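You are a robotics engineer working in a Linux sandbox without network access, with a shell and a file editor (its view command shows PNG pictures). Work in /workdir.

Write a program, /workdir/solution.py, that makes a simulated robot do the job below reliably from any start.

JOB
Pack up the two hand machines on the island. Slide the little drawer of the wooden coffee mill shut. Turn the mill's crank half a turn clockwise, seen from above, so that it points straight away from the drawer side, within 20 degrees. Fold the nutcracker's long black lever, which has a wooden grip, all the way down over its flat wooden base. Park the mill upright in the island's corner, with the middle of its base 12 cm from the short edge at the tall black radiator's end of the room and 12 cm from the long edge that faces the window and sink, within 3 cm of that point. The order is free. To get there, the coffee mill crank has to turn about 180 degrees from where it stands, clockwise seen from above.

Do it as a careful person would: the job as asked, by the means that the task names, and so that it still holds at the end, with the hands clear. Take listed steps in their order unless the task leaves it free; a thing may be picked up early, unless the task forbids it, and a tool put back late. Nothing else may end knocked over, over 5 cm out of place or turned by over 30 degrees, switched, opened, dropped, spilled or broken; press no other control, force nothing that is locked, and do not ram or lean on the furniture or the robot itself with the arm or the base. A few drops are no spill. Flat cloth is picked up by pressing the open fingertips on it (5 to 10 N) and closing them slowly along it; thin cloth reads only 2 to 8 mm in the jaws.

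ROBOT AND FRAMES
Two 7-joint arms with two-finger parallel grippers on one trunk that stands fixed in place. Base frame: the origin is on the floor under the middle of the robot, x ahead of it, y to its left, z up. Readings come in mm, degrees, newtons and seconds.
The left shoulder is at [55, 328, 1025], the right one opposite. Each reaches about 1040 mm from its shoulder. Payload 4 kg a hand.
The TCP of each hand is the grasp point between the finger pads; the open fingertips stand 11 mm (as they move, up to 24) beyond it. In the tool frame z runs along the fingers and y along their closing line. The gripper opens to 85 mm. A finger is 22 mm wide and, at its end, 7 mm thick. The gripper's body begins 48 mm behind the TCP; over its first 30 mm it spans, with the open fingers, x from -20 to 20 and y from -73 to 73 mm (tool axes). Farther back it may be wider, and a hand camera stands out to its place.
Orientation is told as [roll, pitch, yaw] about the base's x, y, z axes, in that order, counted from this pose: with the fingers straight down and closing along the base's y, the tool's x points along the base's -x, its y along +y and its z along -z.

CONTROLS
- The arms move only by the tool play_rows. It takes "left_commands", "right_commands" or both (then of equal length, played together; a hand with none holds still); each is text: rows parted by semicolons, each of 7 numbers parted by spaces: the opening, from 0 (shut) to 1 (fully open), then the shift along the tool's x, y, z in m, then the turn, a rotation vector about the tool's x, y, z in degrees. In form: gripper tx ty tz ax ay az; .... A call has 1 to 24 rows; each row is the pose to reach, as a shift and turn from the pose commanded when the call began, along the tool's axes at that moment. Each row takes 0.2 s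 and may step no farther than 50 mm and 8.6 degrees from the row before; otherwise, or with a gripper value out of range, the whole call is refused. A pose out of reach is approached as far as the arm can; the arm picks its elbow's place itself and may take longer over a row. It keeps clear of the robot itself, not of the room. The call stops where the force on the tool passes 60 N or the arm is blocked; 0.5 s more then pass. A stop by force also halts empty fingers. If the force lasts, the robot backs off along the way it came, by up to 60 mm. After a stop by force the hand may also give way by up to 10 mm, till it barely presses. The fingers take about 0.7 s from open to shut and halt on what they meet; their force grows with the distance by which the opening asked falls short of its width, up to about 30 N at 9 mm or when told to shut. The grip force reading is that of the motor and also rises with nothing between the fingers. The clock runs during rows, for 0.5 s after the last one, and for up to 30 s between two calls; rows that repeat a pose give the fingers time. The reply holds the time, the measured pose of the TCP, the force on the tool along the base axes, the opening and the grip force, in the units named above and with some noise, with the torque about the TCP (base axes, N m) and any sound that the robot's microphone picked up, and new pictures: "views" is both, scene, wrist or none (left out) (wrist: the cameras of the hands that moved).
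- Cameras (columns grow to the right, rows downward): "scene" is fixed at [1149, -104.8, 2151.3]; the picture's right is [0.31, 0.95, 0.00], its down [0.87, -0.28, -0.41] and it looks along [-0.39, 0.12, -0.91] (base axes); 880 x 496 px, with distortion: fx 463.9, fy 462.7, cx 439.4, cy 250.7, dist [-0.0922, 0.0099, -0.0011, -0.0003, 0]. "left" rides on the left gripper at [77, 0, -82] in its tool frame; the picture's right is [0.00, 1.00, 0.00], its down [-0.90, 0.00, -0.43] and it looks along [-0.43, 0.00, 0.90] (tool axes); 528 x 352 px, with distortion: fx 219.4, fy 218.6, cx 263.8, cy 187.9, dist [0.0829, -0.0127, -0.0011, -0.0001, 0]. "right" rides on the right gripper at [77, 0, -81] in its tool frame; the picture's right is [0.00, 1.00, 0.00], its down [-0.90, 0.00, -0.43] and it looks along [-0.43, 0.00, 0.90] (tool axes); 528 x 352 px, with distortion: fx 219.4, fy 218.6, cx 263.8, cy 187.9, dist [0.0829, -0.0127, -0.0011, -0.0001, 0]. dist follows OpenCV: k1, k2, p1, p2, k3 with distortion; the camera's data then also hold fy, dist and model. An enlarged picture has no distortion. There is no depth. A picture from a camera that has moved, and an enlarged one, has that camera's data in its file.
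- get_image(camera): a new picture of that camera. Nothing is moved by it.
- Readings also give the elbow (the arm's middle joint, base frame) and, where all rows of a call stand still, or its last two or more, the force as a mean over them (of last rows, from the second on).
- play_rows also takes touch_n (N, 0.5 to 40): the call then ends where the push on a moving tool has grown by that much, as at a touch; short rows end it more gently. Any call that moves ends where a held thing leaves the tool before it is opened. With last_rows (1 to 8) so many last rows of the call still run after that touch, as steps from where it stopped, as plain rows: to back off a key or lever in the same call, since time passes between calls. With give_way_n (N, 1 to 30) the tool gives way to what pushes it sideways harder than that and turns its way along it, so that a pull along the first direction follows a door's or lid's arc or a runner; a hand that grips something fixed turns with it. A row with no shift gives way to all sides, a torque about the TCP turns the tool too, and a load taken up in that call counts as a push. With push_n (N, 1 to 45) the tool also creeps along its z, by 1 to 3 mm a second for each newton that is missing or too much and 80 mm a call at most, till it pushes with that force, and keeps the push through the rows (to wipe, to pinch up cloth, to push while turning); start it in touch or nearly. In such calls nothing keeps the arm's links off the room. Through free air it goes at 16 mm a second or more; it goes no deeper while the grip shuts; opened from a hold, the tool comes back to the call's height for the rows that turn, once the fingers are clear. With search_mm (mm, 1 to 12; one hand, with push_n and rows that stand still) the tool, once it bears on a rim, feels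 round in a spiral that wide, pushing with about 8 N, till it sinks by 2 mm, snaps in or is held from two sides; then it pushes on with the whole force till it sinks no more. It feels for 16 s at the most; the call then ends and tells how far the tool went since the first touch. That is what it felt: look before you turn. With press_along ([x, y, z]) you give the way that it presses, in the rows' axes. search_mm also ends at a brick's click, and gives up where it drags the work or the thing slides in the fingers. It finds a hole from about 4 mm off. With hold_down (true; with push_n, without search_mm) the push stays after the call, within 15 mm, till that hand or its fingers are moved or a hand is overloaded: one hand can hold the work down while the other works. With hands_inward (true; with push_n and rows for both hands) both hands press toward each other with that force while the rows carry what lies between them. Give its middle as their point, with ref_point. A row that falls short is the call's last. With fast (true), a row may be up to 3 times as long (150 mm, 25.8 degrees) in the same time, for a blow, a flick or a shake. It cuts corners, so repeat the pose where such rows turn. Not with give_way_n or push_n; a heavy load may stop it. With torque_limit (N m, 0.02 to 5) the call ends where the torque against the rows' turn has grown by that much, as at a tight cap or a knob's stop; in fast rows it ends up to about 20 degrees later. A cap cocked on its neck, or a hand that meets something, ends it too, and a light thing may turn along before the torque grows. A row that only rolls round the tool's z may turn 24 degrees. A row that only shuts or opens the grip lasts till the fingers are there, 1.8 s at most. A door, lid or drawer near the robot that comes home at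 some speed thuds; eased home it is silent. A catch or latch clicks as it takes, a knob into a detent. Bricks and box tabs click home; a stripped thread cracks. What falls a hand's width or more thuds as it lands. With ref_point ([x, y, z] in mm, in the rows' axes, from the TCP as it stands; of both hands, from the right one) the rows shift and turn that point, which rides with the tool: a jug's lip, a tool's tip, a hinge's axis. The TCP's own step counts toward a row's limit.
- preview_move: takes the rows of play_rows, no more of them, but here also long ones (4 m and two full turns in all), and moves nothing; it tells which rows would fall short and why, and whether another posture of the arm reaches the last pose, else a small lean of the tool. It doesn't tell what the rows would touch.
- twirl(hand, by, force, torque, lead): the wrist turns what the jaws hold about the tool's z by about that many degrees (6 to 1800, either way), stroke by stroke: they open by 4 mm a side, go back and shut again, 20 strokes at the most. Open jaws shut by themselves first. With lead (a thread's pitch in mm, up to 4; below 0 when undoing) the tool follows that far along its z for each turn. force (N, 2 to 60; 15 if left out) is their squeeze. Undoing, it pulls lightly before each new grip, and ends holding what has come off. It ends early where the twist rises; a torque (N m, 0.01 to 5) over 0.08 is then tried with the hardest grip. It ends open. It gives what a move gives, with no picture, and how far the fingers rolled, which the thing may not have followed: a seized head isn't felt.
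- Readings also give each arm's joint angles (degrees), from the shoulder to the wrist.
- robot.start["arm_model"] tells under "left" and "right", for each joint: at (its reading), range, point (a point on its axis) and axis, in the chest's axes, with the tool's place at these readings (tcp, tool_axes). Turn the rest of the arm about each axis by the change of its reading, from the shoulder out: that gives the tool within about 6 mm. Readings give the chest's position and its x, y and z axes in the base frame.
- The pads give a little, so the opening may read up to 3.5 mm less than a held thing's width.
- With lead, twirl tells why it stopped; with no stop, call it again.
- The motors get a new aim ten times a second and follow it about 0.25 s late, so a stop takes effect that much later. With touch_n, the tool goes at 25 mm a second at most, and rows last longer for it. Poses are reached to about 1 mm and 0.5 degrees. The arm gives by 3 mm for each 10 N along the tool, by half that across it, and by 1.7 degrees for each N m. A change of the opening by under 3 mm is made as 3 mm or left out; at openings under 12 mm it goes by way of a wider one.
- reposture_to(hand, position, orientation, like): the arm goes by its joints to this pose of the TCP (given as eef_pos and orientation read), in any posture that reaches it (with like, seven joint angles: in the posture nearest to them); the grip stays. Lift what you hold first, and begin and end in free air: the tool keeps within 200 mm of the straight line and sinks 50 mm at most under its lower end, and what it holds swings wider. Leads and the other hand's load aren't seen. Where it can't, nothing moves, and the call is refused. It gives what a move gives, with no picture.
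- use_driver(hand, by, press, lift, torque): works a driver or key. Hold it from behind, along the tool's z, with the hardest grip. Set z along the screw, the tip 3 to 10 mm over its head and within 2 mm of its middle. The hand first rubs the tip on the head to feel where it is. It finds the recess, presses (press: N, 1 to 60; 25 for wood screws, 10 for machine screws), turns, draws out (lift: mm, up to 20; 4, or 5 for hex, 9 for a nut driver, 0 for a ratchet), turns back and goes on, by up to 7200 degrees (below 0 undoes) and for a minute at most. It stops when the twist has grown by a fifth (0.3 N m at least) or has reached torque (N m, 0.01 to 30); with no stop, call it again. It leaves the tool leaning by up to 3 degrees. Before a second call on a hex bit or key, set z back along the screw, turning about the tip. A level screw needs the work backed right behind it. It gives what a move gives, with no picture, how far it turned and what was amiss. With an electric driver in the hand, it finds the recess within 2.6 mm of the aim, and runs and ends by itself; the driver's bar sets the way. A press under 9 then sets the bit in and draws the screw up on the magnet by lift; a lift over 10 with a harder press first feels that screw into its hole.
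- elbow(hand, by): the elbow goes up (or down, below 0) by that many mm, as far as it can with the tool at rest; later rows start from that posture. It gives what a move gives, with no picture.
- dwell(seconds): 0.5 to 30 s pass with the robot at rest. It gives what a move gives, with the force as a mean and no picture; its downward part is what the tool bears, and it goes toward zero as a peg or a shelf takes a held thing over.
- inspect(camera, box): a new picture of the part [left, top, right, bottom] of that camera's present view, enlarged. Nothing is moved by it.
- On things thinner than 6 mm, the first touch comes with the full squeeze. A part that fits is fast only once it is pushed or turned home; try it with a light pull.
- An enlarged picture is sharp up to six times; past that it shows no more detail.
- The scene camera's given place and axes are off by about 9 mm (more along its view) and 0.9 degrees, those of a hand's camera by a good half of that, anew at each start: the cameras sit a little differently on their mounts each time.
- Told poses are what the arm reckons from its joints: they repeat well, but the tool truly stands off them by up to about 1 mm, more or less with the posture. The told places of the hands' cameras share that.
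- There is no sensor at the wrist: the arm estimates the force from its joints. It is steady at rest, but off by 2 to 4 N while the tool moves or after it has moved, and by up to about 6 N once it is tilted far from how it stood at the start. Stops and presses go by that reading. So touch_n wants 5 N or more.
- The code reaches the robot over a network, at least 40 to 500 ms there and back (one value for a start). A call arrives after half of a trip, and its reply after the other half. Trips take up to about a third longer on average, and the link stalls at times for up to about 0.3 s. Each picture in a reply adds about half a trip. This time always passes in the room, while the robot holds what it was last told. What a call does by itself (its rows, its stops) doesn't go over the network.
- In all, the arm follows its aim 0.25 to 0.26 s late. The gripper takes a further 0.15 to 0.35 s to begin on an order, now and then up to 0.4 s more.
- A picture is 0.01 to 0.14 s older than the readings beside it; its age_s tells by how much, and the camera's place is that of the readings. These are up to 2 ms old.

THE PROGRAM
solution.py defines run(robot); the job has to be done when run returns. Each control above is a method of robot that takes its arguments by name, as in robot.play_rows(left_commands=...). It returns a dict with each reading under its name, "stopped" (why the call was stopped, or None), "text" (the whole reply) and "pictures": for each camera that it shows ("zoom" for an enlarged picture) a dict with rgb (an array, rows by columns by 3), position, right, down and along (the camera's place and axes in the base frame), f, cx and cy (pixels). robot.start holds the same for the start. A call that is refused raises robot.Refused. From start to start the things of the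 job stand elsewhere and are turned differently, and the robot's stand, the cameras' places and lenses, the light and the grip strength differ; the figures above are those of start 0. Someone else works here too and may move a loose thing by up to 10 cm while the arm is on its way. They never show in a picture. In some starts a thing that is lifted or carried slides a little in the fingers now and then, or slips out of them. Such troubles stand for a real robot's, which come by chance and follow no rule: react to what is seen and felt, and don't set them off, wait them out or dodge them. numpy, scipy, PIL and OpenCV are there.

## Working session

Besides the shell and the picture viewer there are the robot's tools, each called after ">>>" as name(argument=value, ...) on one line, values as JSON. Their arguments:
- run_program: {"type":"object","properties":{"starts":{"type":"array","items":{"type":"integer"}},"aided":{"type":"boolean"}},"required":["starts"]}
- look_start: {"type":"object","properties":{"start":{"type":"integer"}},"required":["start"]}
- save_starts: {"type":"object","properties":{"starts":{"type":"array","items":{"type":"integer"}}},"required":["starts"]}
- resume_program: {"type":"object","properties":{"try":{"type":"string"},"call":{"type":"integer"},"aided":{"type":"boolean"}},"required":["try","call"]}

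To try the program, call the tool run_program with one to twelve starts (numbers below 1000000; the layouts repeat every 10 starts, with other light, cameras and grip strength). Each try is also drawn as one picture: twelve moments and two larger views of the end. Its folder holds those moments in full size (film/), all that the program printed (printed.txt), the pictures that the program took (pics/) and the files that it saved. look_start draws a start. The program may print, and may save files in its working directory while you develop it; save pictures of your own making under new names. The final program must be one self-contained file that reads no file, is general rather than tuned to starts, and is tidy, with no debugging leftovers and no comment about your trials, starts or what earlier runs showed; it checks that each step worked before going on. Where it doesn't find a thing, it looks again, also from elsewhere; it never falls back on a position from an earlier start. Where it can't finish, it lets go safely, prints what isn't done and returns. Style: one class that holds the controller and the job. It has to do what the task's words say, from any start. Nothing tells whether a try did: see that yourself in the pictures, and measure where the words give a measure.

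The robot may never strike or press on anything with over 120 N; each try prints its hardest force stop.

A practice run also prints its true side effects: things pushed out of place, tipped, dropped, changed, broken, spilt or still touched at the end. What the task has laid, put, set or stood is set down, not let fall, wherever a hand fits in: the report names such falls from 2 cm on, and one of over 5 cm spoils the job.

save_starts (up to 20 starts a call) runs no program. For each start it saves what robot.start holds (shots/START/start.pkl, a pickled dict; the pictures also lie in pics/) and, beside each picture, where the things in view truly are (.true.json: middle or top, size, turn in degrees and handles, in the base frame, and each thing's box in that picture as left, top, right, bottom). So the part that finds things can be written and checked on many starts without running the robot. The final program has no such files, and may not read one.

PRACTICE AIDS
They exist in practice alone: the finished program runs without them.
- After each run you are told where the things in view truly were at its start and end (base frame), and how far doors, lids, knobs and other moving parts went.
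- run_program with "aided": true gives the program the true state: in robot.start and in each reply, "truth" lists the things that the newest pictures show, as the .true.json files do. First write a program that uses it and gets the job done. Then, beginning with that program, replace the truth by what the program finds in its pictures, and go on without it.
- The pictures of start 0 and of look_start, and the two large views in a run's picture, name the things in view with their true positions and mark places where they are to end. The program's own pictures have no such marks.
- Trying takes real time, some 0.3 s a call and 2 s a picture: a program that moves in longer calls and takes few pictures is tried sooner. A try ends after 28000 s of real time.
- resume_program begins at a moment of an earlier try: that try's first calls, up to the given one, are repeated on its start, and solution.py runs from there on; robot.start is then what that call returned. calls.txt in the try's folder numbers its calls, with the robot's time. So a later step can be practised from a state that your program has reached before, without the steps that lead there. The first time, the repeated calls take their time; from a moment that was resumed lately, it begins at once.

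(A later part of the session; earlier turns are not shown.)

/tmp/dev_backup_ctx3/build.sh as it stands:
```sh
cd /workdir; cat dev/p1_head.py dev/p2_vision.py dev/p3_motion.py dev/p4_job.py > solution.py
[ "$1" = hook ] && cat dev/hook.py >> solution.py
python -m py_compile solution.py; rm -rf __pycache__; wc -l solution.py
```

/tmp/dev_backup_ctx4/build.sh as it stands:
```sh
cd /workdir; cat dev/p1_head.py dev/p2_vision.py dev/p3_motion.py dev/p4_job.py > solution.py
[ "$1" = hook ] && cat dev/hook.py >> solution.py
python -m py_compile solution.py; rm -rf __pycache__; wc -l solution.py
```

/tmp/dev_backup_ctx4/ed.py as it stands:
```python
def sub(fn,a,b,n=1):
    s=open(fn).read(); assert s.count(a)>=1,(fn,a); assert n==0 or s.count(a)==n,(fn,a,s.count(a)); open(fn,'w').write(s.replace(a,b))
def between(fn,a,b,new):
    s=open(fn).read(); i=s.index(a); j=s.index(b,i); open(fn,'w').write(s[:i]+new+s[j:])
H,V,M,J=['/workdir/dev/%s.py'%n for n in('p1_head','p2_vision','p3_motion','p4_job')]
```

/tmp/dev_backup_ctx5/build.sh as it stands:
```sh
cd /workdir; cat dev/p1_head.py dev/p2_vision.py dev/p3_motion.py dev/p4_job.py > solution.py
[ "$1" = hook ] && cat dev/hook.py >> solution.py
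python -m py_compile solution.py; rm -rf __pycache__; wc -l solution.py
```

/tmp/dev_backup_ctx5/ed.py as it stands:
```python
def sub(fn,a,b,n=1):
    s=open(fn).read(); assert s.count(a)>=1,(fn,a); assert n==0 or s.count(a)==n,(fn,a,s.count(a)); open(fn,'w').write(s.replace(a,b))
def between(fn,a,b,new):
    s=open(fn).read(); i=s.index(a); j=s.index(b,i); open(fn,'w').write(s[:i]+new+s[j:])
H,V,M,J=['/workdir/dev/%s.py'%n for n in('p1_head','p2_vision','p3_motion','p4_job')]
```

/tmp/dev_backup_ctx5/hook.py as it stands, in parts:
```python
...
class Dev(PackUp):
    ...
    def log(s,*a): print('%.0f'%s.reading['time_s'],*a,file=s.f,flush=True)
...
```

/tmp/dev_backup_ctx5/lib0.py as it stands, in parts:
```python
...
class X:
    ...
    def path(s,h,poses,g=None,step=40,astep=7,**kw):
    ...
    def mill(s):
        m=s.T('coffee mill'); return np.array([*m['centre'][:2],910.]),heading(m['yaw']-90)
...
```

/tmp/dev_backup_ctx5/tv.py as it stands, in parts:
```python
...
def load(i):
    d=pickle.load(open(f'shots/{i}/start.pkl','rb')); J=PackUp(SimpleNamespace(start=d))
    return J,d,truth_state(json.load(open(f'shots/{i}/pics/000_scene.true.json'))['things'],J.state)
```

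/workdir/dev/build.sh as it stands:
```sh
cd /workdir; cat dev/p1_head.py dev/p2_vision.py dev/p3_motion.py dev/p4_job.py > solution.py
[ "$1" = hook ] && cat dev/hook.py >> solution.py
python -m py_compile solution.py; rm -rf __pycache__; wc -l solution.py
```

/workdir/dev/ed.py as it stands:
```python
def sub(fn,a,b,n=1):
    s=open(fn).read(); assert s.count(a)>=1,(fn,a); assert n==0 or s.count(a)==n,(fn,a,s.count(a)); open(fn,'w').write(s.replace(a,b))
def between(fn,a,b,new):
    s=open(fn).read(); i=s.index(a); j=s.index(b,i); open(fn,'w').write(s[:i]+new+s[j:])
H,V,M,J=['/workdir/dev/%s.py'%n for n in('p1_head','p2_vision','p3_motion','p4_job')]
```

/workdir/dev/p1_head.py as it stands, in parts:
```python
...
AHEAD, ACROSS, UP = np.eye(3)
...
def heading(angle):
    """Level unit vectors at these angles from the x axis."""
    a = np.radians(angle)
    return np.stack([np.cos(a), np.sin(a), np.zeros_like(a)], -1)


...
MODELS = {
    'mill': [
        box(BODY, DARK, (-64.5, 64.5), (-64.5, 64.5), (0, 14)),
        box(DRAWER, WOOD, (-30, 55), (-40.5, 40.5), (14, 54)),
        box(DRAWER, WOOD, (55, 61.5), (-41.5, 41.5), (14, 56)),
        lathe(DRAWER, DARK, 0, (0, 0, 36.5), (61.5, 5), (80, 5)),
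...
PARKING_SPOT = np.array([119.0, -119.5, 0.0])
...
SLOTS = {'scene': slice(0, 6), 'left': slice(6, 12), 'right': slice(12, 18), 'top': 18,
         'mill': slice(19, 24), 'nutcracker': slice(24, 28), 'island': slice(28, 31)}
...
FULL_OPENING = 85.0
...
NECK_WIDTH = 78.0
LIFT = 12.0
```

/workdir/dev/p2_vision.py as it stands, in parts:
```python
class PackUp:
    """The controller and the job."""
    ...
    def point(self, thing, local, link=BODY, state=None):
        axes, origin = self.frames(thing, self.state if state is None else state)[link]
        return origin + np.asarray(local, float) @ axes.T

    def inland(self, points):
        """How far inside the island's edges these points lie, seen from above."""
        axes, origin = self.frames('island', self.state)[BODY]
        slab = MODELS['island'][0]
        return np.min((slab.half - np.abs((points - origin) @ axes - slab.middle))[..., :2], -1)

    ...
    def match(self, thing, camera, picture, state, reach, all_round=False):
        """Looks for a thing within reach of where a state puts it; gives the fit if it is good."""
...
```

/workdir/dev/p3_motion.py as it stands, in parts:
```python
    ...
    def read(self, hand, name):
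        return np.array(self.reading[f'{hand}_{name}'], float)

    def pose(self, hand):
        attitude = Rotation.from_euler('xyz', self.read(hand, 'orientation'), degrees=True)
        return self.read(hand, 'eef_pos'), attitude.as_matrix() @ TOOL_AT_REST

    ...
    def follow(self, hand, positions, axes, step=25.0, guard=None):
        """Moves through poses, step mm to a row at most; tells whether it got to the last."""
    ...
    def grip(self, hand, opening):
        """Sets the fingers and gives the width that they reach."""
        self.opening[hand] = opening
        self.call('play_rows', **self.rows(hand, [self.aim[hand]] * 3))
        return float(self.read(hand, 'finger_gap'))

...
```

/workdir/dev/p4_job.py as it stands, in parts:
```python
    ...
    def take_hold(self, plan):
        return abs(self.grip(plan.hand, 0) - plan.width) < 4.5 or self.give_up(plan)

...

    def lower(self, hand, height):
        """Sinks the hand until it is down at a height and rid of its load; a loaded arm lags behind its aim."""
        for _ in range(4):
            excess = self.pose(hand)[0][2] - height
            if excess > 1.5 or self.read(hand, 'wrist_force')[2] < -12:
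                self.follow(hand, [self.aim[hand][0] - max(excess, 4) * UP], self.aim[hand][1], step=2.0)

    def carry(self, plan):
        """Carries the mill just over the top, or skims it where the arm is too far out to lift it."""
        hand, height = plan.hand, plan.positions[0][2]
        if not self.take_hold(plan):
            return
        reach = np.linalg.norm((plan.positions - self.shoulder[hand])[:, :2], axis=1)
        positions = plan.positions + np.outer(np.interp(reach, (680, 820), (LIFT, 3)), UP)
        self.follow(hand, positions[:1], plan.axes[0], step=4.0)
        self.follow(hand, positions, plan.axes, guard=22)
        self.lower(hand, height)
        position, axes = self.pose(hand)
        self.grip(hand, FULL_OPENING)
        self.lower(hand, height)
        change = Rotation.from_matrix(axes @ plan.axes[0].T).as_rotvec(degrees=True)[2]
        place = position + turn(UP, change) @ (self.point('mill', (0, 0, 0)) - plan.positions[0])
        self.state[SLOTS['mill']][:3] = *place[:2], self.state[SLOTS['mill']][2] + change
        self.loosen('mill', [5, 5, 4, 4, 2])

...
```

```bash
cd /workdir; sh dev/build.sh; cmp solution.py dev/sol_v1.py && echo "clean build = v1"; for s in 108 118; do echo == $s; awk '/PLAN \(.hopper/{p=1} /PLAN \(.crank/{p=0} /PLAN \(.drawer/{p=0} p' runs/025_start$s/log.txt | grep -v "look nut\|repo" | cut -c1-230; done
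```

```text
1343 solution.py
clean build = v1
== 108
277 PLAN ('hopper', 'left', np.int64(30)) [ 969.1  356.   287.6  131.2   50.4  794.9 -322.3   44.8   -1.2] from [ 555.1  -84.2  287.6  131.2   50.4  794.9 -322.3   44.8   -1.2] posture [ 66.1  34.8   0.   39.7  21.7 106.5 -90. ]
297  look mill ['left', 'scene'] ['l0.78/199', 's0.96/434'] step [ 0.2 -0.2 -0.1 -0.2  0.1] err [ 0.3 -0.4  0.5  0.5  0.4] sd [0.7 0.8 0.2 0.3 0.3]
304    play l [ 375.9 -111.3 1164.6] F [0.3 0.  0.1] g 85.1 q [ 65  35  -2  40  23 107 -90] T [ 555.   -84.   -73.   130.5   50.   795.  -322.    45.    -0. ] (0, 910.0)   
313    play l [ 489.8 -122.4 1041.1] F [-0.5  1.4  0.2] g 85.1 q [  84   58   20   62   60   88 -118] T [ 555.   -84.   -73.   130.5   50.   795.  -322.    45.    -0. ] (0, 910.0)   
314  look mill ['left', 'scene'] ['l0.66/241', 'l0.65/259', 's0.95/419'] step [-0.1 -0.  -0.   0.  -0. ] err [ 0.2 -0.4  0.5  0.5  0.4] sd [0.7 0.7 0.2 0.3 0.3]
339    play l [ 553.6  -84.9 1027.9] F [-1.5 -1.   1.1] g 85.1 q [  78   58   22   68   63   80 -121] T [ 555.   -84.   -73.   130.5   50.   795.  -322.    45.    -0. ] (0, 910.0)   
339 close_in True err [ 0.2 -0.4  0.5  0.5  0.4]
342    play l [ 553.   -85.3 1027.1] F [-4.6  0.3 -1.8] g 78.8 q [  78   58   22   68   63   80 -121] T [ 555.   -84.   -72.   130.5   50.   795.  -322.    45.    -0. ] (0, 910.0)   
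343    play l [ 554.5  -85.  1039.6] F [ -0.1  -0.6 -17.4] g 78.8 q [  78   56   22   68   63   80 -119] T [ 557.   -84.   -72.   130.5   50.   795.  -322.    45.    -0. ] (0, 922.0)   
366    play l [ 919.4  300.4 1029.3] F [ -0.8  -3.8 -11.4] g 78.1 q [  32   60   33   65   85   31 -127] T [ 915.   296.   -67.   130.5   49.5  795.  -322.    45.    -0. ] (3, 909.0)   
370    play l [ 968.2  353.8 1028.5] F [-4.4 -3.7 -7.2] g 75.8 q [  23   65   31   54   81   28 -118] T [ 959.   348.   -61.   130.5   49.1  795.  -322.    45.    -0. ] (5, 909.0)   
372    play l [ 968.4  354.4 1032.2] F [-4.4 -2.4 -5.5] g 85.1 q [  23   65   32   54   82   28 -120] T [ 959.   348.   -61.   130.5   49.1  795.  -322.    45.    -0. ] (6, 909.0)   
374    play l [ 969.1  354.5 1033.6] F [-4.4 -3.  -3. ] g 85.1 q [  23   65   32   54   82   28 -120] T [ 960.   348.   -61.   130.5   49.1  795.  -322.    45.    -0. ] (6, 909.0)   
376    play l [ 969.   354.4 1033.5] F [-5.8 -1.6  1.3] g 85.1 q [  23   65   32   54   82   28 -120] T [ 960.   348.   -61.   130.5   49.1  795.  -322.    45.    -0. ] (6, 909.0)   
377    play l [ 968.4  353.7 1032.7] F [-8.3 -1.9  4.4] g 85.1 q [  23   65   32   54   83   27 -121] T [ 959.   348.   -61.   130.5   49.1  795.  -322.    45.    -0. ] (6, 909.0)   
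379    play l [ 967.5  353.4 1032.3] F [-10.5  -2.4   7.8] g 85.1 q [  24   65   33   55   83   27 -122] T [ 959.   348.   -61.   130.5   49.1  795.  -322.    45.    -0. ] (5, 909.0)   
385    play l [ 905.6  316.9 1024.9] F [ 0.2 -0.6  1.8] g 85.1 q [  33   60   37   71   91   28 -135] T [ 953.   344.   -61.   130.5   49.1  795.  -322.    45.    -0. ] (0, 910.0)   
389    play l [ 821.6  268.6 1148.7] F [0.  0.1 0.5] g 85.1 q [ 18  40   0  50  42  59 -60] T [ 953.   344.   -61.   130.5   49.1  795.  -322.    45.    -0. ] (0, 910.0)   
390    play l [ 821.8  268.7 1148.9] F [-0.1  0.1  0.8] g 85.1 q [ 18  40   0  50  42  59 -60] T [ 953.   344.   -61.   130.5   49.1  795.  -322.    45.    -0. ] (0, 910.0)   
392  look mill ['left', 'scene'] ['l0.79/286', 's0.87/325'] step [-15.7  -9.9  12.1  -0.1  -0.2] err [1.3 0.9 0.5 0.4 1. ] sd [1.2 1.2 0.2 0.5 0.5]
392 PLAN ('hopper', 'left', np.int64(30)) [ 969.1  355.9  284.5  130.9   50.1  794.9 -322.3   44.8   -1.4] from [ 954.3  344.9  299.5  130.9   50.1  794.9 -322.3   44.8   -1.4] posture [ 19.6  37.4   0.   52.   42.5  60.5 -61.1]
400  look mill ['left', 'scene'] ['l0.77/250', 's0.86/340'] step [-0.4 -0.5  0.   0.  -0.6] err [0.9 0.4 0.5 0.4 0.4] sd [1.  1.  0.2 0.3 0.4]
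407    play l [ 802.9  257.8 1165.6] F [1.5 0.  1. ] g 85.1 q [ 20  37   1  52  42  60 -61] T [ 953.   344.   -61.   130.5   49.1  795.  -322.    45.    -0. ] (0, 910.0)   
415    play l [ 888.6  305.8 1041.5] F [-0.4  0.5  0.6] g 85.1 q [  36   57   37   73   90   30 -134] T [ 953.   344.   -61.   130.5   49.1  795.  -322.    45.    -0. ] (0, 910.0)   
417  look mill ['left', 'scene'] ['l0.63/232', 'l0.63/250', 's0.87/295'] step [-0.3 -0.3  0.  -0.  -0.1] err [0.6 0.1 0.6 0.4 0.3] sd [0.9 0.9 0.2 0.3 0.3]
437    play l [ 951.7  343.7 1027.7] F [-1.7  0.5  1.3] g 85.1 q [  26   63   33   59   83   28 -123] T [ 953.   344.   -61.   130.5   49.1  795.  -322.    45.    -0. ] (0, 910.0)   
437 close_in True err [0.6 0.1 0.6 0.4 0.3]
439    play l [ 951.8  343.9 1026.7] F [-3.1  0.5  0.8] g 77.7 q [  26   63   34   59   83   28 -123] T [ 953.   344.   -61.   130.5   49.1  795.  -322.    45.    -0. ] (0, 910.0)   
441    play l [ 951.8  343.9 1026.3] F [-3.4  0.5 -3.5] g 77.3 q [  26   63   33   59   83   28 -123] T [ 953.   344.   -60.   130.5   49.1  795.  -322.    45.    -0. ] (0, 910.0)   
443    play l [ 966.1  358.8 1027.4] F [-5.1  3.2 -4.4] g 77.0 q [  15   58   22   67  142   22 -165] T [ 965.   359.   -75.   130.5   49.2  795.  -322.    45.    -0. ] (1, 910.0)   
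446    play l [ 965.8  358.8 1032.7] F [-1.9 -0.1  0.8] g 85.1 q [  15   58   21   68  143   23 -166] T [ 964.   359.   -75.   129.6   49.2  795.  -322.    45.    -0. ] (0, 910.0)   
447    play l [ 965.8  358.6 1032.7] F [-7.6  1.8  0.2] g 85.1 q [  12   57   17   67  141   24 -161] T [ 964.   359.   -75.   129.6   49.2  795.  -322.    45.    -0. ] (0, 910.0)   
449    play l [ 965.8  358.5 1032.8] F [-8.4  1.8  3.7] g 85.1 q [  10   57   11   67  140   27 -155] T [ 964.   359.   -75.   129.6   49.2  795.  -322.    45.    -0. ] (0, 910.0)   
451    play l [ 967.8  355.4 1022.8] F [0.4 0.4 4.2] g 85.1 q [   8   58    6   67  139   28 -151] T [ 964.   359.   -75.   129.6   49.2  795.  -322.    45.    -0. ] (0, 910.0)   
456    play l [ 896.2  337.1 1030.4] F [-1.2  0.2  1.4] g 85.1 q [   9   49    3   84  143   38 -156] T [ 964.   359.   -75.   129.6   49.2  795.  -322.    45.    -0. ] (0, 910.0)   
460    play l [ 801.5  311.4 1161.5] F [0.  0.7 0.1] g 85.1 q [ -1  30 -17  67  43  43 -47] T [ 964.   359.   -75.   129.6   49.2  795.  -322.    45.    -0. ] (0, 910.0)   
462    play l [ 801.5  311.4 1161.4] F [0.  0.6 0.1] g 85.1 q [ -1  30 -17  67  43  43 -47] T [ 964.   359.   -75.   129.6   49.2  795.  -322.    45.    -0. ] (0, 910.0)   
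464  look mill ['left', 'scene'] ['l0.79/266', 's0.87/360'] step [-3.1 -0.3  0.  -0.8  0.5] err [ 0.9 -0.  -0.3  0.4  0.7] sd [1.2 1.2 0.2 0.5 0.5]
== 118
238 PLAN ('hopper', 'left', np.int64(30)) [ 968.1  359.2  287.5  129.8   50.9  795.4 -322.1   45.1   -1. ] from [ 555.2  -84.2  287.5  129.8   50.9  795.4 -322.1   45.1   -1. ] posture [ 66.   34.8   0.   40.   21.7 106.3 -90.1]
254  look mill ['left', 'scene'] ['l0.61/153', 'l0.62/154', 's0.91/418'] step [ 0.1 -0.1  0.   0.3 -0.1] err [ 0.2 -0.4  0.5  0.9  0.8] sd [0.7 0.8 0.2 0.4 0.4]
266    play l [ 376.1 -111.6 1163.9] F [ 0.9 -1.7  2.4] g 85.3 q [ 66  35  -1  40  22 107 -90] T [ 555.   -84.   -73.   129.3   50.   795.  -322.    45.    -0. ] (0, 910.0)   
274    play l [ 489.7 -122.3 1041.2] F [ 0.5 -3.4  4.1] g 85.3 q [  83   58   19   62   61   89 -119] T [ 555.   -84.   -73.   129.3   50.   795.  -322.    45.    -0. ] (0, 910.0)   
275  look mill ['left', 'scene'] ['l0.70/267', 'l0.68/292', 's0.91/407'] step [-0.4 -0.2  0.  -0.  -0. ] err [-0.2 -0.5  0.5  0.8  0.8] sd [0.7 0.7 0.2 0.3 0.3]
293    play l [ 554.   -85.1 1026.4] F [-0.4 -2.2  4.4] g 85.3 q [  78   58   20   68   64   81 -121] T [ 555.   -84.   -73.   129.3   50.   795.  -322.    45.    -0. ] (0, 910.0)   
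293 close_in True err [-0.2 -0.5  0.5  0.8  0.8]
295    play l [ 553.5  -84.8 1026.9] F [-1.6  2.   3.9] g 79.7 q [  77   57   20   68   64   81 -121] T [ 555.   -84.   -73.   129.3   50.   795.  -322.    45.    -0. ] (0, 910.0)   
297    play l [ 553.8  -85.9 1033.5] F [ -0.7  -1.5 -15.8] g 79.7 q [  77   57   20   68   64   81 -120] T [ 555.   -85.   -73.   129.3   50.   795.  -322.    45.    -0. ] (0, 916.0)   
319    play l [ 918.5  302.2 1029.8] F [-2.3 -5.5 -8.2] g 78.3 q [  31   60   32   66   87   32 -127] T [ 914.   299.   -71.   129.3   49.5  795.  -322.    45.    -0. ] (5, 909.0)   
323    play l [ 967.9  354.9 1026.3] F [-3.5 -7.1 -5.9] g 76.7 q [  22   64   29   54   83   28 -118] T [ 960.   350.   -68.   129.5   47.5  795.  -322.    45.    -0. ] (5, 909.0)   
325    play l [ 968.3  355.6 1029.9] F [-2.9 -3.9 -1.6] g 85.3 q [  22   65   30   54   84   29 -120] T [ 960.   350.   -68.   129.3   47.5  795.  -322.    45.    -0. ] (4, 910.0)   
326    play l [ 969.1  356.1 1030.6] F [-3.5 -5.4 -0.7] g 85.3 q [  22   65   30   54   84   29 -120] T [ 960.   351.   -68.   129.3   47.5  795.  -322.    45.    -0. ] (5, 910.0)   
327    play l [ 968.3  355.7 1030.1] F [-5.1 -5.6  2.8] g 85.3 q [  22   65   30   54   84   29 -120] T [ 960.   351.   -68.   129.3   47.5  795.  -322.    45.    -0. ] (4, 910.0)   
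328    play l [ 967.9  355.6 1029.9] F [-6.8 -5.6  6.3] g 85.3 q [  23   65   30   54   84   29 -121] T [ 960.   350.   -68.   129.3   47.5  795.  -322.    45.    -0. ] (4, 910.0)   
330    play l [ 967.2  355.4 1029.4] F [-8.6 -6.3  8.6] g 85.3 q [  23   65   31   54   84   28 -121] T [ 959.   350.   -68.   129.3   47.5  795.  -322.    45.    -0. ] (4, 910.0)   
334    play l [ 904.1  320.2 1027.4] F [ 0.3 -2.5  2.9] g 85.3 q [  32   59   35   71   93   29 -136] T [ 954.   348.   -68.   129.3   47.5  795.  -322.    45.    -0. ] (0, 910.0)   
337    play l [ 820.7  272.4 1152.7] F [ 2.5 -1.4  3.2] g 85.3 q [ 17  39  -1  51  42  58 -60] T [ 954.   348.   -68.   129.3   47.5  795.  -322.    45.    -0. ] (0, 910.0)   
338    play l [ 820.   272.4 1152.8] F [ 1.5 -1.5  3. ] g 85.3 q [ 17  39  -1  51  42  58 -60] T [ 954.   348.   -68.   129.3   47.5  795.  -322.    45.    -0. ] (0, 910.0)   
340  look mill ['left', 'scene'] ['l0.81/305', 's0.86/186'] step [-14.3  -6.1   4.3  -0.3  -2.1] err [ 1.3  1.8 -0.2  0.5  1.2] sd [1.2 1.2 0.3 0.6 0.5]
340 PLAN ('hopper', 'left', np.int64(30)) [ 968.   359.   276.8  129.8   48.7  795.4 -322.2   45.1   -1.1] from [ 955.3  349.8  291.8  129.8   48.7  795.4 -322.2   45.1   -1.1] posture [ 19.1  37.2   0.   52.4  42.3  60.  -60.8]
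346  look mill ['left', 'scene'] ['l0.81/278', 's0.88/205'] step [-0.2 -0.1  0.1  0.  -0.1] err [ 1.1  1.7 -0.1  0.5  1.1] sd [1.1 1.  0.2 0.4 0.4]
351    play l [ 804.6  262.7 1165. ] F [ 1.3 -3.1  3.2] g 85.3 q [ 19  37   0  52  43  60 -61] T [ 954.   348.   -68.   129.3   47.5  795.  -322.    45.    -0. ] (0, 910.0)   
358    play l [ 889.3  310.2 1040.3] F [ 1.1 -2.7  3.6] g 85.3 q [  34   57   36   74   92   30 -135] T [ 954.   348.   -68.   129.3   47.5  795.  -322.    45.    -0. ] (0, 910.0)   
359  look mill ['left', 'scene'] ['l0.59/230', 'l0.62/266', 's0.84/237'] step [-0.4 -0.5 -0.  -0.1 -0.1] err [ 0.7  1.3 -0.1  0.5  1. ] sd [1.  0.9 0.2 0.3 0.3]
377    play l [ 952.8  349.2 1027. ] F [-0.3 -1.9  3.8] g 85.3 q [  25   63   32   59   85   28 -124] T [ 954.   348.   -68.   129.3   47.5  795.  -322.    45.    -0. ] (0, 910.0)   
377 close_in True err [ 0.7  1.3 -0.1  0.5  1. ]
379    play l [ 952.8  348.5 1027.2] F [-3.6 -3.1  4.6] g 79.1 q [  25   63   33   59   86   27 -125] T [ 954.   348.   -68.   129.3   47.5  795.  -322.    45.    -0. ] (0, 910.0)   
380    play l [ 952.9  348.5 1027. ] F [-1.1 -3.4  1.1] g 79.1 q [  25   63   32   59   86   27 -124] T [ 954.   348.   -68.   129.3   47.5  795.  -322.    45.    -0. ] (0, 910.0)   
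382    play l [ 964.1  363.9 1026.7] F [-7.1  0.  -2.1] g 78.3 q [  14   57   21   68  143   23 -167] T [ 964.   363.   -81.   129.3   47.5  795.  -322.    45.    -0. ] (1, 910.0)   
384    play l [ 963.8  363.7 1027. ] F [-1.4 -1.8  2.5] g 85.3 q [  14   57   20   68  144   23 -167] T [ 963.   363.   -81.   129.3   47.5  795.  -322.    45.    -0. ] (0, 910.0)   
389    play l [ 894.4  340.5 1043.2] F [-0.2 -3.1  2.9] g 85.3 q [  10   48    4   84  143   36 -156] T [ 962.   363.   -80.   129.3   47.5  795.  -322.    45.    -0. ] (0, 910.0)   
393    play l [ 799.5  314.4 1168.8] F [ 2.2 -2.5  2.9] g 85.3 q [  0  30 -16  66  42  44 -46] T [ 962.   363.   -80.   129.3   47.5  795.  -322.    45.    -0. ] (0, 910.0)   
394    play l [ 799.6  313.4 1168.9] F [ 1.3 -2.1  3.1] g 85.3 q [  0  30 -16  66  42  44 -46] T [ 962.   363.   -80.   129.3   47.5  795.  -322.    45.    -0. ] (0, 910.0)   
395  look mill ['left', 'scene'] ['l0.82/281', 's0.84/218'] step [-3.   0.1  3.2  0.2 -0.3] err [1.  1.5 0.2 0.7 0.7] sd [1.2 1.2 0.3 0.6 0.5]
```

```bash
cd /workdir; sed -n 108,128p runs/024_start108/calls.txt | cut -c1-400
```

```text
108 321.3 s get_image
109 335.0 s inspect
110 341.0 s play_rows
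111 342.9 s play_rows
112 345.5 s play_rows
113 357.6 s play_rows
114 359.1 s dwell
115 361.1 s play_rows
116 363.0 s play_rows
117 364.6 s play_rows
118 366.2 s play_rows
119 369.4 s play_rows
120 371.1 s play_rows
121 372.7 s dwell
122 374.1 s play_rows
123 375.6 s dwell
124 380.1 s play_rows
125 381.8 s play_rows
126 383.3 s dwell
127 383.8 s get_image
128 391.2 s inspect
```

```bash
cd /workdir; cat > solution.py <<'EOF'
def run(robot):
    r=robot.start
    print({k:r.get(k) for k in ('time_s','stopped','heard','left_eef_pos','left_orientation','left_wrist_force','left_torque','left_finger_gap','left_finger_force','left_joint angles')})
    print(r['text'][:300])
    z=robot.get_image(camera='scene')
    for x in z.get('truth',[]):
        if x['name']=='coffee mill': print({k:x[k] for k in ('centre','yaw','tilt','foot_top_z')})
    robot.inspect(camera='scene',box=[330,160,530,300]); robot.get_image(camera='left')
EOF
```

```text
(no output)
```

>>> resume_program(try="runs/024_start108", call=113, aided=true)

```text
start 108: the program ran to its end; ended at 360 s after 3 calls; force stops 0; side effects: mill is still touched; picture: runs/026_start108/film.png
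truly, at the start (base frame, mm): coffee mill drawer middle [578.0, -155.0, 945.0], slid to 50.0 (shut 0.0, open 70.0); coffee mill crank middle [573.0, -141.0, 1098.0], turned to 90.0 degrees (shut 0.0, open 360.0); nutcracker lever middle [823.0, -294.0, 1112.0], turned to 74.9 degrees (shut 75.0, open 0.0); coffee mill middle [555.0, -84.0, 985.0], turned 18.0 degrees; island far end top [898.0, -49.0, 910.0], turned 45.0 degrees
truly, at the end (base frame, mm): coffee mill drawer middle [759.0, 27.0, 955.0], slid to 49.3 (shut 0.0, open 70.0); coffee mill crank middle [666.0, 108.0, 1107.0], turned to 219.4 degrees (shut 0.0, open 360.0); nutcracker lever middle [901.0, -216.0, 967.0], turned to -0.0 degrees (shut 75.0, open 0.0); coffee mill middle [722.0, 92.0, 992.0], turned 31.0 degrees; island far end top [898.0, -49.0, 910.0], turned 45.0 degrees; bench nutcracker middle [886.0, -231.0, 947.0], turned 45.0 degrees
truly, parts that move: coffee mill drawer slides from 0 (shut) to 70 (open) mm: 50 at the start, 49.3 to 50 on the way, 49.3 at the end; coffee mill crank turns from 0 (shut) to 360 (open) degrees: 90 at the start, 89.8 to 219.6 on the way, 219.4 at the end; nutcracker lever turns from 75 (shut) to 0 (open) degrees: 74.9 at the start, -0 to 74.9 on the way, -0 at the end
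{'time_s': 357.6, 'stopped': "stopped in row 13 (left hand): the force on the tool changed by as much as was asked; the commanded pose now lies on the row's line, as far along as the tool got", 'heard': None, 'left_eef_pos': [725.6, 98.7, 1039.0], 'left_orientation': [-4.0, 79.9, -153.7], 'left_wrist_force': [-2.2, -0.3, -13.9], 'left_torque': [0.28, 0.09, 0.46], 'left_finger_gap': 80.3, 'left_finger_force': 23.7, 'left_joint angles': [59.6, 51.7, 29.2, 82.2, 76.6, 54.5, -127.2]}
time_s: 357.6
left_eef_pos: [725.6, 98.7, 1039.0]
left_orientation: [-4.0, 79.9, -153.7]
left_wrist_force: [-2.2, -0.3, -13.9]
left_torque: [0.28, 0.09, 0.46]
left_finger_gap: 80.3
left_finger_force: 23.7
left_joint angles: [59.6, 51.7, 29.2, 82.2, 76.6, 54.5, -127.2]
left_elbow: [232.8, 47.1, 1283.
{'centre': [722.0, 93.0, 992.0], 'yaw': 31.0, 'tilt': 4, 'foot_top_z': [910.0, 1074.0]}
```

>>> resume_program(try="runs/024_start108", call=122, aided=true)

```text
start 108: the program ran to its end; ended at 377 s after 3 calls; force stops 0; side effects: none; picture: runs/027_start108/film.png
truly, at the start (base frame, mm): coffee mill drawer middle [578.0, -155.0, 945.0], slid to 50.0 (shut 0.0, open 70.0); coffee mill crank middle [573.0, -141.0, 1098.0], turned to 90.0 degrees (shut 0.0, open 360.0); nutcracker lever middle [823.0, -294.0, 1112.0], turned to 74.9 degrees (shut 75.0, open 0.0); coffee mill middle [555.0, -84.0, 985.0], turned 18.0 degrees; island far end top [898.0, -49.0, 910.0], turned 45.0 degrees
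truly, at the end (base frame, mm): coffee mill drawer middle [696.0, -29.0, 945.0], slid to 49.1 (shut 0.0, open 70.0); coffee mill crank middle [620.0, 65.0, 1098.0], turned to 220.4 degrees (shut 0.0, open 360.0); nutcracker lever middle [901.0, -216.0, 967.0], turned to -0.0 degrees (shut 75.0, open 0.0); coffee mill middle [675.0, 41.0, 985.0], turned 17.0 degrees; island far end top [898.0, -49.0, 910.0], turned 45.0 degrees; bench nutcracker middle [886.0, -231.0, 947.0], turned 45.0 degrees
truly, parts that move: coffee mill drawer slides from 0 (shut) to 70 (open) mm: 50 at the start, 48.9 to 50 on the way, 49.1 at the end; coffee mill crank turns from 0 (shut) to 360 (open) degrees: 90 at the start, 90 to 220.4 on the way, 220.4 at the end; nutcracker lever turns from 75 (shut) to 0 (open) degrees: 74.9 at the start, -0 to 74.9 on the way, -0 at the end
{'time_s': 374.6, 'stopped': None, 'heard': None, 'left_eef_pos': [626.6, 20.1, 1032.1], 'left_orientation': [1.0, 79.4, -149.0], 'left_wrist_force': [-1.0, -0.5, 2.2], 'left_torque': [0.3, -0.18, 0.52], 'left_finger_gap': 85.1, 'left_finger_force': 0.1, 'left_joint angles': [71.1, 51.0, 26.0, 83.4, 70.0, 65.7, -127.7]}
time_s: 374.6
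left_eef_pos: [626.6, 20.1, 1032.1]
left_orientation: [1.0, 79.4, -149.0]
left_wrist_force: [-1.0, -0.5, 2.2]
left_torque: [0.3, -0.18, 0.52]
left_finger_gap: 85.1
left_finger_force: 0.1
left_joint angles: [71.1, 51.0, 26.0, 83.4, 70.0, 65.7, -127.7]
left_elbow: [171.8, 21.1, 1287.0]
r
{'centre': [675.0, 41.0, 985.0], 'yaw': 17.0, 'tilt': 0, 'foot_top_z': [910.0, 1061.0]}
```

```bash
cd /workdir; sh dev/build.sh; ls runs | tail -3
```

```text
1343 solution.py
025_start118
026_start108
027_start108
```

```bash
cd /workdir; ls runs/027_start108; tail -15 runs/027_start108/calls.txt; cat > dev/probe.py <<'EOF'
def run(robot):
    r=robot.start
    print([r.get(k) for k in ('time_s','stopped','heard','left_eef_pos','left_orientation','left_wrist_force','left_finger_gap')])
    print([l for l in r['text'].split('\n') if ':' not in l[:28]][:4])
    z=robot.get_image(camera='scene')
    for x in z.get('truth',[]):
        if x['name']=='coffee mill': print({k:x[k] for k in ('centre','yaw','tilt','foot_top_z')})
EOF
cp dev/probe.py solution.py
```

```text
calls.txt
film
film.png
pics
printed.txt
solution.py
111 342.9 s play_rows
112 345.5 s play_rows
113 355.5 s play_rows
114 357.0 s dwell
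115 359.1 s play_rows
116 360.9 s play_rows
117 362.6 s play_rows
118 364.2 s play_rows
119 366.6 s play_rows
120 368.3 s play_rows
121 369.8 s dwell
122 374.6 s play_rows
123 375.2 s get_image
124 375.9 s inspect
125 376.7 s get_image
```

>>> resume_program(try="runs/024_start108", call=115, aided=true)

```text
start 108: the program ran to its end; ended at 358 s after 1 calls; force stops 0; side effects: mill is still touched; picture: runs/028_start108/film.png
truly, at the start (base frame, mm): coffee mill drawer middle [578.0, -155.0, 945.0], slid to 50.0 (shut 0.0, open 70.0); coffee mill crank middle [573.0, -141.0, 1098.0], turned to 90.0 degrees (shut 0.0, open 360.0); nutcracker lever middle [823.0, -294.0, 1112.0], turned to 74.9 degrees (shut 75.0, open 0.0); coffee mill middle [555.0, -84.0, 985.0], turned 18.0 degrees; island far end top [898.0, -49.0, 910.0], turned 45.0 degrees
truly, at the end (base frame, mm): coffee mill drawer middle [697.0, -40.0, 948.0], slid to 49.6 (shut 0.0, open 70.0); coffee mill crank middle [611.0, 50.0, 1099.0], turned to 219.3 degrees (shut 0.0, open 360.0); nutcracker lever middle [901.0, -216.0, 967.0], turned to -0.0 degrees (shut 75.0, open 0.0); coffee mill middle [669.0, 30.0, 987.0], turned 22.0 degrees; island far end top [898.0, -49.0, 910.0], turned 45.0 degrees; bench nutcracker middle [886.0, -231.0, 947.0], turned 45.0 degrees
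truly, parts that move: coffee mill drawer slides from 0 (shut) to 70 (open) mm: 50 at the start, 49.6 to 50 on the way, 49.6 at the end; coffee mill crank turns from 0 (shut) to 360 (open) degrees: 90 at the start, 90 to 219.3 on the way, 219.3 at the end; nutcracker lever turns from 75 (shut) to 0 (open) degrees: 74.9 at the start, -0 to 74.9 on the way, -0 at the end
[357.5, None, None, [666.0, 30.0, 1037.3], [1.4, 80.2, -149.0], [-0.6, -0.5, -16.5], 83.6]
["left joints allow a turn about the tool's z of: [300.0, -50.0]"]
{'centre': [669.0, 30.0, 987.0], 'yaw': 22.0, 'tilt': 1, 'foot_top_z': [910.0, 1064.0]}
```

>>> resume_program(try="runs/024_start108", call=118, aided=true)

```text
start 108: the program ran to its end; ended at 365 s after 1 calls; force stops 0; side effects: mill is still touched; picture: runs/029_start108/film.png
truly, at the start (base frame, mm): coffee mill drawer middle [578.0, -155.0, 945.0], slid to 50.0 (shut 0.0, open 70.0); coffee mill crank middle [573.0, -141.0, 1098.0], turned to 90.0 degrees (shut 0.0, open 360.0); nutcracker lever middle [823.0, -294.0, 1112.0], turned to 74.9 degrees (shut 75.0, open 0.0); coffee mill middle [555.0, -84.0, 985.0], turned 18.0 degrees; island far end top [898.0, -49.0, 910.0], turned 45.0 degrees
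truly, at the end (base frame, mm): coffee mill drawer middle [704.0, -25.0, 950.0], slid to 48.9 (shut 0.0, open 70.0); coffee mill crank middle [631.0, 70.0, 1105.0], turned to 220.2 degrees (shut 0.0, open 360.0); nutcracker lever middle [901.0, -216.0, 967.0], turned to -0.0 degrees (shut 75.0, open 0.0); coffee mill middle [681.0, 45.0, 989.0], turned 20.0 degrees; island far end top [898.0, -49.0, 910.0], turned 45.0 degrees; bench nutcracker middle [886.0, -231.0, 947.0], turned 45.0 degrees
truly, parts that move: coffee mill drawer slides from 0 (shut) to 70 (open) mm: 50 at the start, 48.9 to 50 on the way, 48.9 at the end; coffee mill crank turns from 0 (shut) to 360 (open) degrees: 90 at the start, 90 to 220.2 on the way, 220.2 at the end; nutcracker lever turns from 75 (shut) to 0 (open) degrees: 74.9 at the start, -0 to 74.9 on the way, -0 at the end
[364.2, None, None, [687.3, 48.6, 1035.9], [3.4, 79.1, -147.2], [-7.6, -8.0, 5.1], 82.1]
["left joints allow a turn about the tool's z of: [300.0, -50.0]"]
{'centre': [681.0, 45.0, 989.0], 'yaw': 20.0, 'tilt': 4, 'foot_top_z': [909.0, 1069.0]}
```

>>> resume_program(try="runs/024_start108", call=120, aided=true)

```text
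start 108: the program ran to its end; ended at 369 s after 1 calls; force stops 0; side effects: mill is still touched; picture: runs/030_start108/film.png
truly, at the start (base frame, mm): coffee mill drawer middle [578.0, -155.0, 945.0], slid to 50.0 (shut 0.0, open 70.0); coffee mill crank middle [573.0, -141.0, 1098.0], turned to 90.0 degrees (shut 0.0, open 360.0); nutcracker lever middle [823.0, -294.0, 1112.0], turned to 74.9 degrees (shut 75.0, open 0.0); coffee mill middle [555.0, -84.0, 985.0], turned 18.0 degrees; island far end top [898.0, -49.0, 910.0], turned 45.0 degrees
truly, at the end (base frame, mm): coffee mill drawer middle [703.0, -26.0, 948.0], slid to 49.0 (shut 0.0, open 70.0); coffee mill crank middle [629.0, 68.0, 1103.0], turned to 220.2 degrees (shut 0.0, open 360.0); nutcracker lever middle [901.0, -216.0, 967.0], turned to -0.0 degrees (shut 75.0, open 0.0); coffee mill middle [680.0, 45.0, 988.0], turned 20.0 degrees; island far end top [898.0, -49.0, 910.0], turned 45.0 degrees; bench nutcracker middle [886.0, -231.0, 947.0], turned 45.0 degrees
truly, parts that move: coffee mill drawer slides from 0 (shut) to 70 (open) mm: 50 at the start, 48.9 to 50 on the way, 49 at the end; coffee mill crank turns from 0 (shut) to 360 (open) degrees: 90 at the start, 90 to 220.2 on the way, 220.2 at the end; nutcracker lever turns from 75 (shut) to 0 (open) degrees: 74.9 at the start, -0 to 74.9 on the way, -0 at the end
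[368.3, None, None, [685.6, 46.7, 1036.6], [5.2, 79.5, -145.7], [-14.8, -10.9, 14.6], 85.1]
["left joints allow a turn about the tool's z of: [300.0, -50.0]"]
{'centre': [680.0, 45.0, 988.0], 'yaw': 20.0, 'tilt': 3, 'foot_top_z': [910.0, 1067.0]}
```

```bash
cd /workdir; sh dev/build.sh
```

```text
1343 solution.py
```

```bash
cd /workdir; cat dev/tv.py; cat dev/t5.py; ls runs/024_start108/pics | grep png | tr '\n' ' '; cat runs/024_start108/pics/160_zoom.json | head -40
```

```text
import sys,json,pickle,time,os
os.chdir('/workdir')
exec(''.join(open(f'dev/{n}.py').read() for n in ('p1_head','p2_vision','p3_motion','p4_job') if os.path.exists(f'dev/{n}.py')))
np.set_printoptions(precision=1,suppress=True,linewidth=200)
def truth_state(T,s):
    T={x['name']:x for x in T}; s=s.copy()
    m=T.get('coffee mill')
    if m: s[19:22]=*m['centre'][:2],m['yaw']-90
    if 'coffee mill crank' in T: s[22]=T['coffee mill crank']['now']-90
    if 'coffee mill drawer' in T: s[23]=T['coffee mill drawer']['now']
    l=T.get('nutcracker lever')
    if l:
        n=T.get('bench nutcracker')
        s[24:28]=*l['pivot'][:2],n['yaw'] if n else np.degrees(np.arctan2(l['axis'][1],l['axis'][0]))+90,l['now']
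    i=T.get('island far end')
    if i: s[28:31]=*(np.array(i['top'])+turn(UP,i['yaw']-90)@[-356.8,459.1,0])[:2],i['yaw']-90
    return s
def diff(a,b):
    d=a-b; d[[21,22,26,30]]=wrap(d[[21,22,26,30]]); return d
def draw(J,view,thing,state,z=2,gam=.7):
    im=(255*(np.clip(view.rgb,0,255)/255)**gam); im[~view.free]=im[~view.free]*.7+[0,0,70]
    im=cv2.resize(im.astype(np.uint8),None,fx=z,fy=z,interpolation=cv2.INTER_CUBIC)
    o=J.outline(view,thing,state)
    if len(o.spots):
        off,st=J.find_edges(view,o,3)
        for p,a,b in zip(o.spots,off,st): cv2.circle(im,tuple((((p+.5)*z-.5)*8).astype(int).tolist()),6,(0,255,0) if b>1 and abs(a)<1.5 else (255,0,0),-1,cv2.LINE_AA,3)
    return im
def sheet(ims,n,size,fn='pics/z.png'):
    ims=[cv2.resize(i,(size,size),interpolation=cv2.INTER_AREA) for i in ims]
    ims+=[ims[0]*0]*(-len(ims)%n)
    cv2.imwrite(fn,np.vstack([np.hstack(ims[i:i+n]) for i in range(0,len(ims),n)])[...,::-1])
def load(i):
    d=pickle.load(open(f'shots/{i}/start.pkl','rb')); J=PackUp(SimpleNamespace(start=d))
    return J,d,truth_state(json.load(open(f'shots/{i}/pics/000_scene.true.json'))['things'],J.state)
# replay logged shots: list outliers of match()
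exec(open('/workdir/dev/tv.py').read())
for f in sys.argv[1:]:
    S=pickle.load(open(f+'/shots.pkl','rb')); n=bad=none=0; J=None; sh=[]
    for k,(th,cam,pic,st,cov,rd,T) in enumerate(S):
        J=PackUp(SimpleNamespace(start=rd)); J.state=st.copy(); J.covariance=cov.copy(); J.known=set(MODELS)
        if cam=='scene' and os.environ.get('W'): continue
        fit=J.match(th,cam,pic,st,0); n+=1
        if not fit: none+=1; print(' ',k,th,cam,'none, prior err',diff(st,T)[SLOTS[th]]); continue
        d=diff(fit.state,T)[SLOTS[th]]
        if np.any(np.abs(d)>np.array([14,14,4,7,7])[:len(d)]): bad+=1; print(' ',k,th,cam,'%.2f/%d'%(fit.share,fit.count),d,'prior',diff(st,T)[SLOTS[th]]); sh.append(draw(J,fit.view,th,fit.state))
    print(f,n,'bad',bad,'none',none,flush=True)
    if sh: sheet(sh[:6],3,450,'pics/bad_%s.png'%os.path.basename(f))
000_left.png 000_right.png 000_scene.png 015_zoom.png 016_zoom.png 020_right.png 021_zoom.png 026_right.png 027_zoom.png 036_zoom.png 038_right.png 039_zoom.png 046_zoom.png 047_right.png 048_zoom.png 061_right.png 063_zoom.png 066_zoom.png 067_right.png 069_zoom.png 075_zoom.png 076_right.png 092_right.png 096_zoom.png 097_right.png 098_zoom.png 104_zoom.png 105_right.png 106_zoom.png 119_right.png 120_zoom.png 128_zoom.png 129_left.png 130_zoom.png 136_zoom.png 137_left.png 138_zoom.png 159_left.png 160_zoom.png 163_zoom.png 164_left.png 166_zoom.png 171_zoom.png 172_left.png 174_zoom.png 187_left.png 188_zoom.png 191_zoom.png 192_left.png 193_zoom.png 199_zoom.png 200_left.png 201_zoom.png 212_left.png 213_zoom.png 219_zoom.png 220_left.png 221_zoom.png 227_zoom.png 228_left.png 229_zoom.png 242_left.png 243_zoom.png 249_zoom.png 250_left.png 251_zoom.png 256_zoom.png 257_left.png 258_zoom.png 269_left.png 270_zoom.png 276_zoom.png 277_left.png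 278_zoom.png 283_zoom.png 284_left.png 285_zoom.png 297_left.png 298_zoom.png 303_zoom.png 304_zoom.png {"position": [668.5, 127.1, 2192.9], "right": [-0.8713, 0.4907, 0.0], "down": [0.4892, 0.8687, -0.0782], "along": [-0.0384, -0.0682, -0.9969], "f": 1375.2, "cx": 530.7, "cy": 151.8, "age_s": 0.047}
```

```bash
cd /workdir; cat > dev/t8.py <<'EOF'
# track the mill through the zoom pictures of an unaided try, starting from an aided try's estimate on the same start
exec(open('/workdir/dev/tv.py').read())
import glob
S=pickle.load(open(sys.argv[2]+'/shots.pkl','rb')); th,cam,pic,st,cov,rd,T=S[-1]
J=PackUp(SimpleNamespace(start=rd)); J.state=st.copy(); J.covariance=cov.copy(); J.known=set(MODELS)
print('goal',J.point('island',PARKING_SPOT))
for f in sorted(glob.glob(sys.argv[1]+'/pics/*_zoom.json')):
    n=int(os.path.basename(f)[:3])
    if n<int(sys.argv[3]): continue
    p={k:np.array(v) if isinstance(v,list) else v for k,v in json.load(open(f)).items()}; p['rgb']=cv2.imread(f[:-4]+'png')[...,::-1]
    fit=J.match('mill','scene',p,J.state,0) or J.match('mill','scene',p,J.state,40)
    if fit: print(n,fit.state[19:24],'%.2f'%fit.share,flush=True)
EOF
export OMP_NUM_THREADS=1; timeout 500 python dev/t8.py runs/024_start108 runs/025_start108 180
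```

```text
goal [969.4 355.8 911.5]
188 [953.4 345.9 274.2 133.4  48.9] 0.87
193 [953.4 345.9 274.2 133.4  48.9] 0.87
201 [953.5 345.9 274.2 133.4  48.9] 0.80
213 [953.9 347.2 274.1 183.   48.9] 0.88
221 [953.9 347.2 274.1 183.   49. ] 0.89
229 [954.2 347.2 274.1 183.   49. ] 0.87
243 [956.1 345.  276.1 181.8  49. ] 0.88
251 [956.1 345.  276.1 181.8  49. ] 0.88
258 [956.1 345.1 276.1 181.9  49. ] 0.89
270 [956.1 345.  276.  181.8   0.6] 0.89
278 [956.2 345.  276.  181.7   0.6] 0.91
285 [956.3 345.1 276.  181.7   0.6] 0.89
298 [959.5 345.8 278.1 181.6   0.6] 0.93
303 [959.7 345.8 278.1 181.5   0.6] 0.92
```

```bash
cd /workdir; cat > /tmp/e2.py <<'EOF'
exec(open('/workdir/dev/ed.py').read())
between(J,"    def lower(self, hand, height):","        change = Rotation.from_matrix(axes @ plan.axes[0].T)",'''    def lower(self, hand, height):
        """Sinks the hand until it is rid of its load, and down at a height or borne by the mill."""
        for _ in range(4):
            excess, support = self.pose(hand)[0][2] - height, self.read(hand, 'wrist_force')[2]
            if support < -12 or (excess > 1.5 and support < 4):
                self.follow(hand, [self.aim[hand][0] - max(excess, 4) * UP], self.aim[hand][1], step=2.0)

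    def carry(self, plan):
        """Carries the mill just over the top. Far out the arm can only skim it, and its base trails behind."""
        hand, height = plan.hand, plan.positions[0][2]
        if not self.take_hold(plan):
            return
        skim = np.interp(np.linalg.norm((plan.positions - self.shoulder[hand])[:, :2], axis=1), (680, 820), (0, 1))
        positions = plan.positions + np.outer(LIFT - 9 * skim, UP)
        onward = plan.positions[-1] - plan.positions[-2]
        positions[-1] += TRAIL * skim[-1] * onward / (np.linalg.norm(onward) + 1)
        self.follow(hand, positions[:1], plan.axes[0], step=4.0)
        self.follow(hand, positions, plan.axes, guard=22)
        self.lower(hand, height)
        position, axes = self.pose(hand)
        self.grip(hand, FULL_OPENING)
        self.follow(hand, [self.aim[hand][0] - 14 * axes[:, 2] * [1, 1, 0]], self.aim[hand][1], step=2.0)
        self.lower(hand, height)
''')
sub(H,"LIFT = 12.0\n","LIFT = 12.0\nTRAIL = 9.0\n")
EOF
python /tmp/e2.py
cat > dev/hook_move.py <<'EOF'


# ======== dev: pretend that a thing was moved, by corrupting the estimate before some plans
_np=Dev.next_plan
def _next(s):
    s.n=getattr(s,'n',0)+1
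    if s.n==1: s.rng=np.random.default_rng(int(abs(s.robot.start['pictures']['scene']['rgb'][::7,::7].astype(int).sum()))); s.when={1:'nutcracker',int(s.rng.choice([4,5,6])):'mill',int(s.rng.choice([7,8])):'mill'}
    th=s.when.get(s.n)
    if th:
        for _ in range(20):
            d=heading(s.rng.uniform(0,360))[:2]*s.rng.uniform(45,100); st=s.state.copy(); st[SLOTS[th]][:3]+=[*d,s.rng.uniform(-20,20)]
            if s.inland(s.point(th,(0,0,0),state=st))>80: break
        s.state=st; s.log('SHIFT',th,d); s.brief.append('<%s%.0f>'%(th[0],np.linalg.norm(d)))
    return _np(s)
Dev.next_plan=_next
EOF
sh dev/build.sh hook
```

```text
1409 solution.py
```

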